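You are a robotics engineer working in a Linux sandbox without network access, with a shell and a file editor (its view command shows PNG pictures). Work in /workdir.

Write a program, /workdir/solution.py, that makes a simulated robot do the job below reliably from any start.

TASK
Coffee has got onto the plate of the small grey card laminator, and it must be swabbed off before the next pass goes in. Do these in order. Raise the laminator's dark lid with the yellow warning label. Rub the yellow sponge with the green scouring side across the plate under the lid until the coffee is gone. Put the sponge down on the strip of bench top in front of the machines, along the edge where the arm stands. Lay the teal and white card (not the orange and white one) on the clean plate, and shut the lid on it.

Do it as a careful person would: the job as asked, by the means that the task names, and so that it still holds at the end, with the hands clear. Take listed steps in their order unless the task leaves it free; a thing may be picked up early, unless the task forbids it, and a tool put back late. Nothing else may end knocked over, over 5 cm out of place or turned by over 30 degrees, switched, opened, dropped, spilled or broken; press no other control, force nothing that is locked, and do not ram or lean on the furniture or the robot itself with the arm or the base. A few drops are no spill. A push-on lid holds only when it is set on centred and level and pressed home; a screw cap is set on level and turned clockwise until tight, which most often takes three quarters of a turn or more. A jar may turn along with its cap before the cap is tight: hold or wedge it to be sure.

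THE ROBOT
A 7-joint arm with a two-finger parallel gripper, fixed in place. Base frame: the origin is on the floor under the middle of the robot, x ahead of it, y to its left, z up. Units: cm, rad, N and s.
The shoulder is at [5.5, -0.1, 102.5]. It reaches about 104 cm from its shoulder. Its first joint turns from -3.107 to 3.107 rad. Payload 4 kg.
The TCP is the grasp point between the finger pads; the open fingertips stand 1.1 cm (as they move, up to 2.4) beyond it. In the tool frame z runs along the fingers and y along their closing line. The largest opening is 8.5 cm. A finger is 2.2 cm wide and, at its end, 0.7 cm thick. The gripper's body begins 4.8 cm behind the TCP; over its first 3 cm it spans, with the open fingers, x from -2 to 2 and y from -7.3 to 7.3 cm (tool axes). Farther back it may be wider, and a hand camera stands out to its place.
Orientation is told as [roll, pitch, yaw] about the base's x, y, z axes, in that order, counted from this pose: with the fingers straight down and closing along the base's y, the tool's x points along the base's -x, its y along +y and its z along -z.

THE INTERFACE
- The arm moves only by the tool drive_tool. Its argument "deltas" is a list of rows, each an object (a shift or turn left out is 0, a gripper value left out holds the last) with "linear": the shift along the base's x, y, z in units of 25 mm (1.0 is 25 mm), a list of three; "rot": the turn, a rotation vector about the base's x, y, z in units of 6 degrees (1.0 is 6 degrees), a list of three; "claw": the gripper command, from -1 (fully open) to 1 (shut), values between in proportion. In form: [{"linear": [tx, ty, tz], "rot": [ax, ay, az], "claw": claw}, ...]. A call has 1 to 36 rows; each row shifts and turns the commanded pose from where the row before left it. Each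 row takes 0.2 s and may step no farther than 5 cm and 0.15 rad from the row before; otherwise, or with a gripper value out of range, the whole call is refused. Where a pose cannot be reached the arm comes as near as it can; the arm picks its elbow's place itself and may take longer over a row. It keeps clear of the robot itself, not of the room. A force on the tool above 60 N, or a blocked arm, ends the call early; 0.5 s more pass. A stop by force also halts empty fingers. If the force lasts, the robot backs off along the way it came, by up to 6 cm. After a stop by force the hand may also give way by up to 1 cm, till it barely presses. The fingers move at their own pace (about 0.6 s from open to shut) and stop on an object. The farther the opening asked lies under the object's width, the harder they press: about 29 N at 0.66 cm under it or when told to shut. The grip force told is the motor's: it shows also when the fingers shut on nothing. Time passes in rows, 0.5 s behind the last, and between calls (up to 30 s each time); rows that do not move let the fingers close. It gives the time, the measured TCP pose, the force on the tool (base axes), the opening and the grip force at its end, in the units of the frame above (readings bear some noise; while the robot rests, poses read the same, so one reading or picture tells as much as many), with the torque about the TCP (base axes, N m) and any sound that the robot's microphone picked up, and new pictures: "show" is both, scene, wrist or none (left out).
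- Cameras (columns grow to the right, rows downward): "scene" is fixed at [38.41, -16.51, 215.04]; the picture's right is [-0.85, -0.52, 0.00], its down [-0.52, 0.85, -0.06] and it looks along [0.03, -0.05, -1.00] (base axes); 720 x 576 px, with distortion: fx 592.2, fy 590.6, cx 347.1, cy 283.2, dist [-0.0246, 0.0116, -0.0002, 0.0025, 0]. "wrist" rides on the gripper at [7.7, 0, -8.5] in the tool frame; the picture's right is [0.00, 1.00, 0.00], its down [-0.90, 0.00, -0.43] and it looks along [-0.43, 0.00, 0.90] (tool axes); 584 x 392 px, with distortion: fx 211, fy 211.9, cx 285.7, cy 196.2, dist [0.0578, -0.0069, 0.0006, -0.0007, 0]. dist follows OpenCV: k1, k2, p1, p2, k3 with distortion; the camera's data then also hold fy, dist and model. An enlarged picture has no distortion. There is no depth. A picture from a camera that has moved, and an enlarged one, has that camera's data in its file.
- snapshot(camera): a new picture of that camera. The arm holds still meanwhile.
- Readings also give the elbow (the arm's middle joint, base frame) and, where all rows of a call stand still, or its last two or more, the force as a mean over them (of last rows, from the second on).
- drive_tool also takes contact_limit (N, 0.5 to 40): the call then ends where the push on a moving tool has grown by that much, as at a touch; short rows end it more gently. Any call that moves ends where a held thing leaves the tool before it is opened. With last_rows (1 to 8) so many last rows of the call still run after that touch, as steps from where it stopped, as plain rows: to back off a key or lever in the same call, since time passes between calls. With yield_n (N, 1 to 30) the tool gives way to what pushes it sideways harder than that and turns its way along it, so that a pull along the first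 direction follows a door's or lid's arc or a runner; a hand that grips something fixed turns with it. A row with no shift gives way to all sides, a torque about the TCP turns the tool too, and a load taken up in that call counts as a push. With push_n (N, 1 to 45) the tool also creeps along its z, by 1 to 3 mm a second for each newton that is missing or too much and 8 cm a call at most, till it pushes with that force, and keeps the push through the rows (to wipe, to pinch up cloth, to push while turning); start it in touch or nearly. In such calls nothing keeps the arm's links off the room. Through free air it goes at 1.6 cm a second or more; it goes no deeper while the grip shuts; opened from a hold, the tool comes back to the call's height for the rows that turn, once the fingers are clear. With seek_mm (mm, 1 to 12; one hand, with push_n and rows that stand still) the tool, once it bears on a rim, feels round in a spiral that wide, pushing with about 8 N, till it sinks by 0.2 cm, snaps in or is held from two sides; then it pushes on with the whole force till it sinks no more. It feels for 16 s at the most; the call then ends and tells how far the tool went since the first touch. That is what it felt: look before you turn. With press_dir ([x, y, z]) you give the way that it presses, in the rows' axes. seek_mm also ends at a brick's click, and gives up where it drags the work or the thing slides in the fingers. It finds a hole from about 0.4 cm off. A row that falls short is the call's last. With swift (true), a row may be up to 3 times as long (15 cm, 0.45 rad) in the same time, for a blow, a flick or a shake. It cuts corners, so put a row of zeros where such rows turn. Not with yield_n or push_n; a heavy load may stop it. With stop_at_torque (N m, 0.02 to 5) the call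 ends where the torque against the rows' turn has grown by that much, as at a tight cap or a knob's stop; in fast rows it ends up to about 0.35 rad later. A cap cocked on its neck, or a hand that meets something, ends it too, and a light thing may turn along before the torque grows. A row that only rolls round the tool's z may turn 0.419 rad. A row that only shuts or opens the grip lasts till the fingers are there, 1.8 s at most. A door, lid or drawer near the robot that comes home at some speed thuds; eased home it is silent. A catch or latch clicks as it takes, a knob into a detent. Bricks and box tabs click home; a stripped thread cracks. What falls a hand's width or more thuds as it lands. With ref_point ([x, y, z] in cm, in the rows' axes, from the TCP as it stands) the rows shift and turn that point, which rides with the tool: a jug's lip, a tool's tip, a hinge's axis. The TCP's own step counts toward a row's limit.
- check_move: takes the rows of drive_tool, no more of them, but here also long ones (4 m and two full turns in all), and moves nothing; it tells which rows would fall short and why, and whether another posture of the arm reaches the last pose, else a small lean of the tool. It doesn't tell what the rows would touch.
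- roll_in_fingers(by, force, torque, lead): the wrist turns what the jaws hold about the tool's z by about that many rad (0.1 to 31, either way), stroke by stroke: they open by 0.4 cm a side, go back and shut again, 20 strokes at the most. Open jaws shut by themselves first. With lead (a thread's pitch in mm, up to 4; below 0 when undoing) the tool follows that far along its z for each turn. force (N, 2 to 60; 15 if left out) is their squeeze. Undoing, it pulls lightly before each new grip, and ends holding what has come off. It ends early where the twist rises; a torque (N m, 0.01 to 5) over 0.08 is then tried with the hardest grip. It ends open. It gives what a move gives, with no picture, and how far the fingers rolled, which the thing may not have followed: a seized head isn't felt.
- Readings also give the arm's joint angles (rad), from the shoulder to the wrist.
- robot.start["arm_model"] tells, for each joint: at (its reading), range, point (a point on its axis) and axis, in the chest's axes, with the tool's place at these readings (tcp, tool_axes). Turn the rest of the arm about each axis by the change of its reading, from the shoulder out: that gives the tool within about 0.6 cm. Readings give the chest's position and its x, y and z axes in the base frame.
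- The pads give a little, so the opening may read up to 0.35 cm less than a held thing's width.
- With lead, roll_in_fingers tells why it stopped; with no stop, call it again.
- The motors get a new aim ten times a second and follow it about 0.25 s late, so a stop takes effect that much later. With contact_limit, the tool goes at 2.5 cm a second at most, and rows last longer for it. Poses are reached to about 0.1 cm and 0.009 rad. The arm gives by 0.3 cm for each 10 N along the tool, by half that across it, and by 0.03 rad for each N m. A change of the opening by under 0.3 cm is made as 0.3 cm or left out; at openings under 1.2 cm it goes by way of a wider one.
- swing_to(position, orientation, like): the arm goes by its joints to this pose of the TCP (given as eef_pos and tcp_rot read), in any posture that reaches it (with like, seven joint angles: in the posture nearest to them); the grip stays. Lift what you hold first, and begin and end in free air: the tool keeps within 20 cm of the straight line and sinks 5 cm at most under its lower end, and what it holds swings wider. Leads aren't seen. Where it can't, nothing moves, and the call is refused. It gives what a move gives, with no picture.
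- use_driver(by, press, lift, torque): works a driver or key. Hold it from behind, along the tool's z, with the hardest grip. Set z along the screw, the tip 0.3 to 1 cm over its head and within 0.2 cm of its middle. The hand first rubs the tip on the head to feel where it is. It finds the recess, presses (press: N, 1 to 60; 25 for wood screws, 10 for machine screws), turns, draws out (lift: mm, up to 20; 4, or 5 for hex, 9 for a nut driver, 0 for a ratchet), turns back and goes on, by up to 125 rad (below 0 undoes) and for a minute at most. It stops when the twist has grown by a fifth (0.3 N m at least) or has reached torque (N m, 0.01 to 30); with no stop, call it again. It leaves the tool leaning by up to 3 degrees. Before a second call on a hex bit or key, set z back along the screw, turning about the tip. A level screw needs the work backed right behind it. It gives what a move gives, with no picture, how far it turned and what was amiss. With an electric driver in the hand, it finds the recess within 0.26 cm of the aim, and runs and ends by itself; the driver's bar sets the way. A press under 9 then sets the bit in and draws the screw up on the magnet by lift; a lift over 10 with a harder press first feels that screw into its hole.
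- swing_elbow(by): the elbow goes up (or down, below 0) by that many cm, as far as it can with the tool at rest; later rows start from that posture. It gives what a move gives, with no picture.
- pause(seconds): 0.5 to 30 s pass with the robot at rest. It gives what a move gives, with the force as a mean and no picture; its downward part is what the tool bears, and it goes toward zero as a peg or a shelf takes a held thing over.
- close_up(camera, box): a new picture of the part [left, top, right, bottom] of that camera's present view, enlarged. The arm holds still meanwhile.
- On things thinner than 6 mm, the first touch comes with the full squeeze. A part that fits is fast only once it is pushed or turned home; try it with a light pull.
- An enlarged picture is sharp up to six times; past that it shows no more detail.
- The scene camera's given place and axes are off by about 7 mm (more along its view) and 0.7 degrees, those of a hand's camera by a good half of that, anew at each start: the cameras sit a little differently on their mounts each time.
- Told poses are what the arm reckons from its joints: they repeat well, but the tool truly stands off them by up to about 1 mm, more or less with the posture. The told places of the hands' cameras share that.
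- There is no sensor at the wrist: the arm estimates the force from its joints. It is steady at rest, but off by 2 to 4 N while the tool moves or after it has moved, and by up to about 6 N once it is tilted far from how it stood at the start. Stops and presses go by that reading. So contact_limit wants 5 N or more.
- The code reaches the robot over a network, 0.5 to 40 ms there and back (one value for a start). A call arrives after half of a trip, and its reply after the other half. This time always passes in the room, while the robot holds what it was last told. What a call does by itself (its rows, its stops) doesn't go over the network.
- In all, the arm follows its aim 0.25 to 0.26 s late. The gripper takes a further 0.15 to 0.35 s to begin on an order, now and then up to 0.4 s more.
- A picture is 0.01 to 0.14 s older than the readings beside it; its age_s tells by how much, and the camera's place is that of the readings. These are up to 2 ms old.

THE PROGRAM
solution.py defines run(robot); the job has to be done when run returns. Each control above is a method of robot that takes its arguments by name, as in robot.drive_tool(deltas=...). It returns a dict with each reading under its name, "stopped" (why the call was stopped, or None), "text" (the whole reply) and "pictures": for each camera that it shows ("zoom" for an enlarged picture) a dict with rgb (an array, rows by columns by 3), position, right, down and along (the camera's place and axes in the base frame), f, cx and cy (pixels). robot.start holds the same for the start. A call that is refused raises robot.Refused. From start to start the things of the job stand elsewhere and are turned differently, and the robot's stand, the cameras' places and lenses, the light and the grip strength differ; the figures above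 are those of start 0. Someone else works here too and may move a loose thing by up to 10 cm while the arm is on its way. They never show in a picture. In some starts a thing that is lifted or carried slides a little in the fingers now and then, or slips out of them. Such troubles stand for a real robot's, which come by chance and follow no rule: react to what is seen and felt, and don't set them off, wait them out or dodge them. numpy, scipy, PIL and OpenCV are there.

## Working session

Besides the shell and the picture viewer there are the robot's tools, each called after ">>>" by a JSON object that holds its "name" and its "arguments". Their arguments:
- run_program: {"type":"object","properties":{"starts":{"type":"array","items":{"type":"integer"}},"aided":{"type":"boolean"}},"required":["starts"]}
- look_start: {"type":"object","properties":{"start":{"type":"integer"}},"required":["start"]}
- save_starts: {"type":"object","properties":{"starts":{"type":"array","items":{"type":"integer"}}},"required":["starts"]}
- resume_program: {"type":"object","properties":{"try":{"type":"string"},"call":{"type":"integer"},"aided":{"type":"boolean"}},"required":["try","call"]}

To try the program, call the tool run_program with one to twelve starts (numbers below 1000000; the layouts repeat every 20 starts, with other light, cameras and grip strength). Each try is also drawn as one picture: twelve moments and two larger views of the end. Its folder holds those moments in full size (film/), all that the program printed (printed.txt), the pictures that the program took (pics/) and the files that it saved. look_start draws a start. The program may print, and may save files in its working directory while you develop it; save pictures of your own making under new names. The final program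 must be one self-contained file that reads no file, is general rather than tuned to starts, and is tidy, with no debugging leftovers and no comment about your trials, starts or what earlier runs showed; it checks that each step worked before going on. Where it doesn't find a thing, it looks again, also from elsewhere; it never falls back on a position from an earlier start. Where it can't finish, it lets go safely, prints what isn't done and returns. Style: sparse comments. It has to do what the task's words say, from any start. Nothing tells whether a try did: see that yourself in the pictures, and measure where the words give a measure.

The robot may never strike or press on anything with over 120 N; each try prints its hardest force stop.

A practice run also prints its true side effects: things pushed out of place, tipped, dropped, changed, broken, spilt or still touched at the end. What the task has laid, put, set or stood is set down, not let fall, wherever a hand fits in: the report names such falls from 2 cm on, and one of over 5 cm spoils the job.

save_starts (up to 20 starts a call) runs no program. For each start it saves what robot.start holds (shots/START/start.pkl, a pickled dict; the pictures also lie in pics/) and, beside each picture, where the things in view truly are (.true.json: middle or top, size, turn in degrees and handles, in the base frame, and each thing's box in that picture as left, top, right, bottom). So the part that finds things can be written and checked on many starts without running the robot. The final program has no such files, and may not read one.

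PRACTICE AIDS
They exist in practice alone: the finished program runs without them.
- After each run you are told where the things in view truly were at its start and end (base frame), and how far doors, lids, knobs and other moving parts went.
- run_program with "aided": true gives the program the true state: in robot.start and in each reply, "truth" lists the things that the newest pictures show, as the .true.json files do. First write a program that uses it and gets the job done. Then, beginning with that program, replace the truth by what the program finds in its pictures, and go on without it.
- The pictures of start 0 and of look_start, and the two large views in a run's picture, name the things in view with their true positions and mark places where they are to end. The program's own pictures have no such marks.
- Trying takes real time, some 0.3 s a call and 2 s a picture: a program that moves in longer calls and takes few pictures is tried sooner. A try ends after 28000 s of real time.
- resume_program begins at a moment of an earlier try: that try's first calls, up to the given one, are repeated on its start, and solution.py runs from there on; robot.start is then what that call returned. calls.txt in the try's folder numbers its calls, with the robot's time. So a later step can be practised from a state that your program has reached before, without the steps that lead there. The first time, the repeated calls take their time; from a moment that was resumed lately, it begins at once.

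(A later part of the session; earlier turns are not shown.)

>>> {"name": "run_program", "arguments": {"starts": [109,116,200,201,203,204,205,206]}}

```text
start 109: the program ran to its end; ended at 308 s after 177 calls; force stops 0; side effects: none; picture: runs/025_start109/film.png
truly, at the start (base frame, cm): card laminator hot lid middle [24.8, -78.6, 94.9], turned to -0.0 degrees (shut 0.0, open 95.0); sponge middle [19.9, -47.7, 89.6]; binding bench front top [72.5, 5.3, 88.0], turned -135.0 degrees; archive pass middle [17.3, -56.1, 88.0], turned 9.0 degrees; laminator plate top [24.8, -78.5, 93.5], turned -135.0 degrees; staple cartridge middle [32.9, -32.9, 88.9], turned -133.0 degrees
truly, at the end (base frame, cm): card laminator hot lid middle [24.8, -78.5, 94.9], turned to -0.0 degrees (shut 0.0, open 95.0); sponge middle [23.2, -44.2, 89.6]; binding bench front top [72.5, 5.3, 88.0], turned -135.0 degrees; laminator plate top [24.8, -78.5, 93.5], turned -135.0 degrees; staple cartridge middle [32.9, -32.9, 88.9], turned -133.0 degrees; card laminator power switch middle [9.9, -79.7, 91.0], slid to 0.0 (shut 0.0, open 1.2); card laminator middle [21.6, -82.4, 91.8], turned -135.0 degrees; card laminator start key middle [14.0, -85.0, 93.8], slid to -0.0 (shut 0.0, open 0.2); shelf card middle [-5.3, -72.5, 88.0], turned -144.0 degrees
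truly, parts that move: card laminator hot lid turns from 0 (shut) to 95 (open) degrees: -0 at the start, -0 to 93.5 on the way, -0 at the end; card laminator power switch slides from 0 (shut) to 12 (open) mm: 0 at the start, 0 to 0 on the way, 0 at the end; card laminator start key slides from 0 (shut) to 2 (open) mm: -0 at the start, -0 to -0 on the way, -0 at the end; cover drawer slides from 0 (shut) to 343 (open) mm: 0 at the start, 0 to 0 on the way, 0 at the end; electric stapler magazine cover turns from 0 (shut) to 95 (open) degrees: -0 at the start, -0 to -0 on the way, -0 at the end; pencil drawer slides from 0 (shut) to 343 (open) mm: 0 at the start, 0 to 0 on the way, 0 at the end; electric stapler staple key slides from 0 (shut) to 2 (open) mm: -0 at the start, -0 to -0 on the way, -0 at the end
The job is done.

start 116: the program ran to its end; ended at 314 s after 188 calls; force stops 0; side effects: none; picture: runs/025_start116/film.png
truly, at the start (base frame, cm): card laminator hot lid middle [24.8, -78.6, 94.9], turned to -0.0 degrees (shut 0.0, open 95.0); sponge middle [27.2, -42.1, 89.6]; binding bench front top [72.5, 5.3, 88.0], turned -135.0 degrees; archive pass middle [11.6, -60.8, 88.0], turned 124.0 degrees; laminator plate top [24.8, -78.5, 93.5], turned -135.0 degrees
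truly, at the end (base frame, cm): card laminator hot lid middle [24.8, -78.5, 94.9], turned to -0.0 degrees (shut 0.0, open 95.0); sponge middle [17.6, -49.4, 89.6]; binding bench front top [72.5, 5.3, 88.0], turned -135.0 degrees; laminator plate top [24.8, -78.5, 93.5], turned -135.0 degrees; staple cartridge middle [32.9, -32.9, 88.9], turned -133.0 degrees; card laminator power switch middle [9.9, -79.7, 91.0], slid to 0.0 (shut 0.0, open 1.2); shelf card middle [-5.3, -72.5, 88.0], turned -144.0 degrees; card laminator start key middle [14.0, -85.0, 93.8], slid to -0.0 (shut 0.0, open 0.2); card laminator middle [21.6, -82.4, 91.8], turned -135.0 degrees
truly, parts that move: card laminator hot lid turns from 0 (shut) to 95 (open) degrees: -0 at the start, -0 to 92.9 on the way, -0 at the end; card laminator power switch slides from 0 (shut) to 12 (open) mm: 0 at the start, 0 to 0 on the way, 0 at the end; card laminator start key slides from 0 (shut) to 2 (open) mm: -0 at the start, -0 to -0 on the way, -0 at the end; cover drawer slides from 0 (shut) to 343 (open) mm: 0 at the start, 0 to 0 on the way, 0 at the end; electric stapler magazine cover turns from 0 (shut) to 95 (open) degrees: -0 at the start, -0 to -0 on the way, -0 at the end; pencil drawer slides from 0 (shut) to 343 (open) mm: 0 at the start, 0 to 0 on the way, 0 at the end; electric stapler staple key slides from 0 (shut) to 2 (open) mm: -0 at the start, -0 to -0 on the way, -0 at the end
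The job is done.

start 200: the program ran to its end; ended at 340 s after 199 calls; force stops 0; side effects: none; picture: runs/025_start200/film.png
truly, at the start (base frame, cm): card laminator hot lid middle [24.8, -71.5, 94.9], turned to -0.0 degrees (shut 0.0, open 95.0); sponge middle [16.3, -43.6, 89.6]; binding bench front top [72.5, 12.4, 88.0], turned -135.0 degrees; archive pass middle [5.4, -49.3, 88.0], turned 176.0 degrees; laminator plate top [24.7, -71.4, 93.5], turned -135.0 degrees; shelf card middle [-5.3, -65.4, 88.0], turned -144.0 degrees
truly, at the end (base frame, cm): card laminator hot lid middle [24.8, -71.5, 94.9], turned to -0.0 degrees (shut 0.0, open 95.0); sponge middle [17.7, -42.6, 89.6]; binding bench front top [72.5, 12.4, 88.0], turned -135.0 degrees; laminator plate top [24.7, -71.4, 93.5], turned -135.0 degrees; card laminator power switch middle [9.8, -72.7, 91.0], slid to 0.0 (shut 0.0, open 1.2); shelf card middle [-5.3, -65.4, 88.0], turned -144.0 degrees; card laminator start key middle [14.0, -77.9, 93.8], slid to -0.0 (shut 0.0, open 0.2); card laminator middle [21.5, -75.3, 91.8], turned -135.0 degrees; staple cartridge middle [32.9, -25.8, 88.9], turned -133.0 degrees
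truly, parts that move: card laminator hot lid turns from 0 (shut) to 95 (open) degrees: -0 at the start, -0 to 93.1 on the way, -0 at the end; card laminator power switch slides from 0 (shut) to 12 (open) mm: 0 at the start, 0 to 0 on the way, 0 at the end; card laminator start key slides from 0 (shut) to 2 (open) mm: -0 at the start, -0 to -0 on the way, -0 at the end; cover drawer slides from 0 (shut) to 343 (open) mm: 0 at the start, 0 to 0 on the way, 0 at the end; electric stapler magazine cover turns from 0 (shut) to 95 (open) degrees: -0 at the start, -0 to -0 on the way, -0 at the end; pencil drawer slides from 0 (shut) to 343 (open) mm: 0 at the start, 0 to 0 on the way, 0 at the end
The job is done.

start 201: the program ran to its end; ended at 314 s after 183 calls; force stops 0; side effects: none; picture: runs/025_start201/film.png
truly, at the start (base frame, cm): card laminator hot lid middle [21.3, -68.0, 94.9], turned to -0.0 degrees (shut 0.0, open 95.0); sponge middle [13.7, -36.2, 89.6]; binding bench front top [68.9, 15.9, 88.0], turned -135.0 degrees; archive pass middle [8.2, -53.6, 88.0], turned -106.0 degrees; laminator plate top [21.2, -67.9, 93.5], turned -135.0 degrees; shelf card middle [-8.8, -61.9, 88.0], turned -144.0 degrees; card laminator power switch middle [6.3, -69.1, 91.0], slid to 0.0 (shut 0.0, open 1.2)
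truly, at the end (base frame, cm): card laminator hot lid middle [21.3, -67.9, 94.9], turned to -0.0 degrees (shut 0.0, open 95.0); sponge middle [13.4, -39.6, 89.6]; binding bench front top [68.9, 15.9, 88.0], turned -135.0 degrees; laminator plate top [21.2, -67.9, 93.5], turned -135.0 degrees; card laminator power switch middle [6.3, -69.1, 91.0], slid to 0.0 (shut 0.0, open 1.2); shelf card middle [-8.8, -61.9, 88.0], turned -144.0 degrees; card laminator start key middle [10.5, -74.4, 93.8], slid to -0.0 (shut 0.0, open 0.2); card laminator middle [18.0, -71.8, 91.8], turned -135.0 degrees; staple cartridge middle [29.3, -22.3, 88.9], turned -133.0 degrees
truly, parts that move: card laminator hot lid turns from 0 (shut) to 95 (open) degrees: -0 at the start, -0 to 92.8 on the way, -0 at the end; card laminator power switch slides from 0 (shut) to 12 (open) mm: 0 at the start, 0 to 0 on the way, 0 at the end; card laminator start key slides from 0 (shut) to 2 (open) mm: -0 at the start, -0 to -0 on the way, -0 at the end; cover drawer slides from 0 (shut) to 343 (open) mm: 0 at the start, 0 to 0 on the way, 0 at the end; electric stapler magazine cover turns from 0 (shut) to 95 (open) degrees: -0 at the start, -0 to -0 on the way, -0 at the end; pencil drawer slides from 0 (shut) to 343 (open) mm: 0 at the start, 0 to 0 on the way, 0 at the end; electric stapler staple key slides from 0 (shut) to 2 (open) mm: -0 at the start, -0 to -0 on the way, -0 at the end
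The job is done.

start 203: the program ran to its end; ended at 370 s after 222 calls; force stops 0; side effects: none; picture: runs/025_start203/film.png
truly, at the start (base frame, cm): card laminator hot lid middle [21.3, -75.0, 94.9], turned to -0.0 degrees (shut 0.0, open 95.0); sponge middle [19.3, -40.8, 89.6]; binding bench front top [68.9, 8.8, 88.0], turned -135.0 degrees; archive pass middle [4.0, -53.6, 88.0], turned -59.0 degrees; laminator plate top [21.2, -75.0, 93.5], turned -135.0 degrees
truly, at the end (base frame, cm): card laminator hot lid middle [21.2, -75.0, 94.9], turned to -0.0 degrees (shut 0.0, open 95.0); sponge middle [15.3, -44.7, 89.6]; binding bench front top [68.9, 8.8, 88.0], turned -135.0 degrees; laminator plate top [21.2, -74.9, 93.5], turned -135.0 degrees; staple cartridge middle [29.3, -29.3, 88.9], turned -133.0 degrees; card laminator power switch middle [6.3, -76.2, 91.0], slid to 0.0 (shut 0.0, open 1.2); shelf card middle [-8.8, -68.9, 88.0], turned -144.0 degrees; card laminator start key middle [10.4, -81.4, 93.8], slid to -0.0 (shut 0.0, open 0.2); card laminator middle [18.0, -78.8, 91.8], turned -135.0 degrees
truly, parts that move: card laminator hot lid turns from 0 (shut) to 95 (open) degrees: -0 at the start, -0 to 92.4 on the way, -0 at the end; card laminator power switch slides from 0 (shut) to 12 (open) mm: 0 at the start, 0 to 0 on the way, 0 at the end; card laminator start key slides from 0 (shut) to 2 (open) mm: -0 at the start, -0 to -0 on the way, -0 at the end; cover drawer slides from 0 (shut) to 343 (open) mm: 0 at the start, 0 to 0 on the way, 0 at the end; electric stapler magazine cover turns from 0 (shut) to 95 (open) degrees: -0 at the start, -0 to -0 on the way, -0 at the end; pencil drawer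 slides from 0 (shut) to 343 (open) mm: 0 at the start, 0 to 0 on the way, 0 at the end; electric stapler staple key slides from 0 (shut) to 2 (open) mm: -0 at the start, -0 to -0 on the way, -0 at the end
The job is done.

start 204: the program ran to its end; ended at 319 s after 188 calls; force stops 0; side effects: none; picture: runs/025_start204/film.png
truly, at the start (base frame, cm): card laminator hot lid middle [21.3, -75.0, 94.9], turned to -0.0 degrees (shut 0.0, open 95.0); sponge middle [17.7, -43.3, 89.6]; binding bench front top [68.9, 8.8, 88.0], turned -135.0 degrees; archive pass middle [10.2, -60.4, 88.0], turned 127.0 degrees; laminator plate top [21.2, -75.0, 93.5], turned -135.0 degrees
truly, at the end (base frame, cm): card laminator hot lid middle [21.3, -75.0, 94.9], turned to -0.0 degrees (shut 0.0, open 95.0); sponge middle [13.0, -47.2, 89.6]; binding bench front top [68.9, 8.8, 88.0], turned -135.0 degrees; laminator plate top [21.2, -74.9, 93.5], turned -135.0 degrees; card laminator power switch middle [6.3, -76.2, 91.0], slid to 0.0 (shut 0.0, open 1.2); shelf card middle [-8.8, -68.9, 88.0], turned -144.0 degrees; card laminator start key middle [10.5, -81.5, 93.8], slid to -0.0 (shut 0.0, open 0.2); card laminator middle [18.0, -78.8, 91.8], turned -135.0 degrees; staple cartridge middle [29.3, -29.3, 88.9], turned -133.0 degrees
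truly, parts that move: card laminator hot lid turns from 0 (shut) to 95 (open) degrees: -0 at the start, -0 to 92.1 on the way, -0 at the end; card laminator power switch slides from 0 (shut) to 12 (open) mm: 0 at the start, 0 to 0 on the way, 0 at the end; card laminator start key slides from 0 (shut) to 2 (open) mm: -0 at the start, -0 to -0 on the way, -0 at the end; cover drawer slides from 0 (shut) to 343 (open) mm: 0 at the start, 0 to 0 on the way, 0 at the end; electric stapler magazine cover turns from 0 (shut) to 95 (open) degrees: -0 at the start, -0 to -0 on the way, -0 at the end; pencil drawer slides from 0 (shut) to 343 (open) mm: 0 at the start, 0 to 0 on the way, 0 at the end; electric stapler staple key slides from 0 (shut) to 2 (open) mm: -0 at the start, -0 to -0 on the way, -0 at the end
The job is done.

start 205: the program ran to its end; ended at 349 s after 207 calls; force stops 0; side effects: none; picture: runs/025_start205/film.png
truly, at the start (base frame, cm): card laminator hot lid middle [24.8, -71.5, 94.9], turned to -0.0 degrees (shut 0.0, open 95.0); sponge middle [20.0, -41.2, 89.6]; binding bench front top [72.5, 12.4, 88.0], turned -135.0 degrees; archive pass middle [1.4, -54.7, 88.0], turned 179.0 degrees; laminator plate top [24.8, -71.4, 93.5], turned -135.0 degrees; staple cartridge middle [32.9, -25.8, 88.9], turned -133.0 degrees
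truly, at the end (base frame, cm): card laminator hot lid middle [24.8, -71.5, 94.9], turned to -0.0 degrees (shut 0.0, open 95.0); sponge middle [16.9, -43.6, 89.6]; binding bench front top [72.5, 12.4, 88.0], turned -135.0 degrees; laminator plate top [24.8, -71.4, 93.5], turned -135.0 degrees; card laminator power switch middle [9.9, -72.7, 91.0], slid to 0.0 (shut 0.0, open 1.2); shelf card middle [-5.3, -65.4, 88.0], turned -144.0 degrees; card laminator start key middle [14.0, -77.9, 93.8], slid to -0.0 (shut 0.0, open 0.2); card laminator middle [21.6, -75.3, 91.8], turned -135.0 degrees; staple cartridge middle [32.9, -25.8, 88.9], turned -133.0 degrees
truly, parts that move: card laminator hot lid turns from 0 (shut) to 95 (open) degrees: -0 at the start, -0 to 92.8 on the way, -0 at the end; card laminator power switch slides from 0 (shut) to 12 (open) mm: 0 at the start, 0 to 0 on the way, 0 at the end; card laminator start key slides from 0 (shut) to 2 (open) mm: -0 at the start, -0 to -0 on the way, -0 at the end; cover drawer slides from 0 (shut) to 343 (open) mm: 0 at the start, 0 to 0 on the way, 0 at the end; electric stapler magazine cover turns from 0 (shut) to 95 (open) degrees: -0 at the start, -0 to -0 on the way, -0 at the end; pencil drawer slides from 0 (shut) to 343 (open) mm: 0 at the start, 0 to 0 on the way, 0 at the end; electric stapler staple key slides from 0 (shut) to 2 (open) mm: -0 at the start, -0 to -0 on the way, -0 at the end
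The job is done.

start 206: the program ran to its end; ended at 323 s after 182 calls; force stops 0; side effects: none; picture: runs/025_start206/film.png
truly, at the start (base frame, cm): card laminator hot lid middle [68.1, -43.0, 94.9], turned to -0.0 degrees (shut 0.0, open 95.0); sponge middle [49.2, -31.7, 89.6]; binding bench front top [42.5, 50.0, 88.0], turned -90.0 degrees; archive pass middle [43.4, -47.6, 88.0], turned -65.0 degrees; laminator plate top [68.0, -43.0, 93.5], turned -90.0 degrees; staple cartridge middle [41.5, -5.0, 88.9], turned -88.0 degrees; electric stapler staple key middle [72.0, 7.0, 100.8], slid to -0.0 (shut 0.0, open 0.2)
truly, at the end (base frame, cm): card laminator hot lid middle [68.1, -43.0, 94.9], turned to -0.0 degrees (shut 0.0, open 95.0); sponge middle [42.6, -30.5, 89.6]; binding bench front top [42.5, 50.0, 88.0], turned -90.0 degrees; laminator plate top [68.0, -43.0, 93.5], turned -90.0 degrees; card laminator power switch middle [58.3, -54.4, 91.0], slid to 0.0 (shut 0.0, open 1.2); shelf card middle [42.5, -60.0, 88.0], turned -99.0 degrees; card laminator start key middle [65.0, -55.2, 93.8], slid to -0.0 (shut 0.0, open 0.2); card laminator middle [68.5, -48.0, 91.8], turned -90.0 degrees; staple cartridge middle [41.5, -5.0, 88.9], turned -88.0 degrees; cover drawer middle [54.2, -45.1, 74.0], slid to 0.0 (shut 0.0, open 34.3)
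truly, parts that move: card laminator hot lid turns from 0 (shut) to 95 (open) degrees: -0 at the start, -0 to 92.6 on the way, -0 at the end; electric stapler staple key slides from 0 (shut) to 2 (open) mm: -0 at the start, -0 to -0 on the way, -0 at the end; card laminator power switch slides from 0 (shut) to 12 (open) mm: 0 at the start, 0 to 0 on the way, 0 at the end; card laminator start key slides from 0 (shut) to 2 (open) mm: -0 at the start, -0 to -0 on the way, -0 at the end; cover drawer slides from 0 (shut) to 343 (open) mm: 0 at the start, 0 to 0 on the way, 0 at the end; electric stapler magazine cover turns from 0 (shut) to 95 (open) degrees: -0 at the start, -0 to -0 on the way, -0 at the end; pencil drawer slides from 0 (shut) to 343 (open) mm: 0 at the start, 0 to 0 on the way, 0 at the end
The job is done.
```

```bash
cd /workdir && python3 dev/sum.py 025; cat dev/sum.py; ls runs/025_start203 runs/025_start203/pics | tr '\n' ' '; head -20 runs/025_start203/calls.txt | cut -c1-200
```

```text
== 025_start109 The job is done. refused 0 slides 2 ['0.000']
    same False None
    same False [-8.78  4.19  0.  ] 83.2 s0.97
    same False [-0.05  5.29  0.  ] -0.5 s0.98
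   sponge [-23.05 -25.69   3.2 ] -59.0 s0.92 |  // card [ 0.02 -0.18  5.58] -0.0 s0.95 | 
== 025_start116 The job is done. refused 0 slides 2 ['0.000']
    same False None
    same False [-3.32  3.92  0.  ] 20.2 s0.96
    same False [-0.04  4.83  0.  ] -0.0 s0.98
    same False [ 0.32 -0.4   0.  ] 0.4 s0.91
   sponge [-15.42 -25.96   3.2 ] 90.0 s0.91 |  // card [ 0.12 -0.47  5.58] 0.7 s0.92 | 
== 025_start200 The job is done. refused 0 slides 3 ['0.000']
    same False None
    same False [-2.38 -3.24  0.  ] -0.3 s0.95
    same False [0.4  0.03 0.  ] 73.0 s0.98
    same False [0.03 4.68 0.  ] -0.1 s0.98
   sponge [-15.6  -25.34   3.2 ] -59.3 s0.89 |  // card [ 0.   -0.27  5.58] 0.0 s0.96 | 
== 025_start201 The job is done. refused 0 slides 2 ['0.000']
    same False None
    same False [-0.83  6.16  0.  ] -27.8 s0.97
    same False [0.03 5.27 0.  ] -0.2 s0.98
   sponge [-14.43 -25.53   3.2 ] -58.7 s0.91 |  // card [ 0.02 -0.01  5.58] 0.0 s0.96 | 
== 025_start203 The job is done. refused 0 slides 5 ['0.000']
    same False None
    same False [-4.53 -1.32  0.  ] -0.2 s0.98
    same False [ 3.66 -0.    0.  ] 18.2 s0.99
    same False [-0.03  4.85  0.  ] -0.1 s0.99
    same False [ -3.29 -32.58  -5.5 ] 64.8 s0.98
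    same False [-0.54  0.02  0.  ] -0.3 s0.30
   sponge [-17.18 -25.79   3.2 ] -58.7 s0.92 |  // card [0.39 0.35 5.58] -3.7 s0.97 | 
== 025_start204 The job is done. refused 0 slides 2 ['0.000']
    same False None
    same False [-0.75  7.19  0.  ] 23.5 s0.97
    same False [0.03 5.42 0.  ] 0.2 s0.98
    same False [ 0.23 -0.59  0.  ] 0.8 s0.91
   sponge [-13.78 -25.57   3.2 ] -58.8 s0.93 |  // card [-0.09 -0.2   5.58] 0.0 s0.93 | 
== 025_start205 The job is done. refused 0 slides 3 ['0.000']
    same False None
    same False [ 6.5 -2.4  0. ] -0.6 s0.94
    same False [-0.12 -0.17  0.  ] 75.0 s0.97
    same False [0.02 5.   0.  ] 0.0 s0.98
    same False [ 0.36 -0.64  0.  ] 1.1 s0.88
   sponge [-14.23 -25.26   3.2 ] -58.3 s0.91 |  // card [-0.03 -0.33  5.58] -0.0 s0.96 | 
== 025_start206 The job is done. refused 0 slides 2 ['0.000']
    same False None
    same False [6.2  0.75 0.  ] -31.3 s0.97
    same False [-0.05  5.45  0.  ] -0.1 s0.97
   sponge [-12.53 -25.42   3.2 ] -89.1 s0.92 |  // card [-0.02  0.    5.58] 0.6 s0.96 | 
import sys,glob,re
for d in sorted(glob.glob(f'/workdir/runs/{sys.argv[1]}_start*'),key=lambda d:int(d.split('start')[1])):
    L=open(d+'/log.txt').read().split('\n'); print('==',d.split('/')[-1],open(d+'/printed.txt').read().strip()[:110],'refused',sum('REFUSED' in l for l in L),'slides',sum(l.startswith('slide.grip8.5') for l in L),[l[7:] for l in L if l.startswith('COFFEE')])
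    for l in L:
        if (('STOP' in l and 'touch' not in l) or 'swing False' in l or 'same False' in l or 'realign False' in l or 'None' in l or 'TEXT' in l or 'Error' in l or 'edge False' in l
            or ('touch' in l and not l.startswith(('slide','lower')))): print('  ',l[:190])
    s=[l for l in L if l.startswith('SEARCH find_card')]; t=[l for l in L if l.startswith('SEARCH find_sponge')]
    print('  ',t[-1][12:] if t else '','//',s[-1][12:] if s else '')
runs/025_start203: calls.txt film film.png log.txt pics printed.txt solution.py  runs/025_start203/pics: 000_scene.json 000_scene.png 000_wrist.json 000_wrist.png 004_zoom.json 004_zoom.png 008_zoom.json 008_zoom.png 013_zoom.json 013_zoom.png 016_zoom.json 016_zoom.png 020_zoom.json 020_zoom.png 023_zoom.json 023_zoom.png 029_zoom.json 029_zoom.png 055_zoom.json 055_zoom.png 059_wrist.json 059_wrist.png 063_wrist.json 063_wrist.png 067_zoom.json 067_zoom.png 071_wrist.json 071_wrist.png 083_zoom.json 083_zoom.png 095_zoom.json 095_zoom.png 096_scene.json 096_scene.png 106_zoom.json 106_zoom.png 109_wrist.json 109_wrist.png 112_zoom.json 112_zoom.png 116_wrist.json 116_wrist.png 121_zoom.json 121_zoom.png 133_zoom.json 133_zoom.png 136_wrist.json 136_wrist.png 142_zoom.json 142_zoom.png 153_zoom.json 153_zoom.png 159_zoom.json 159_zoom.png 170_zoom.json 170_zoom.png 175_zoom.json 175_zoom.png 197_zoom.json 197_zoom.png 203_zoom.json 203_zoom.png 208_zoom.json 208_zoom.png 213_zoom.json 213_zoom.png 224_zoom.json 224_zoom.png 254_zoom.json 254_zoom.png 257_zoom.json 257_zoom.png 1 8.2 s swing_to
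2 9.2 s pause
3 9.2 s close_up
4 14.8 s swing_to
5 15.8 s pause
6 15.8 s close_up
7 19.5 s swing_to
8 20.7 s swing_to
9 21.8 s pause
10 21.8 s close_up
11 24.2 s swing_to
12 25.2 s pause
13 25.2 s close_up
14 31.3 s swing_to
15 32.3 s pause
16 32.4 s close_up
17 34.9 s swing_to
18 35.9 s pause
19 36.0 s close_up
20 36.8 s drive_tool
```

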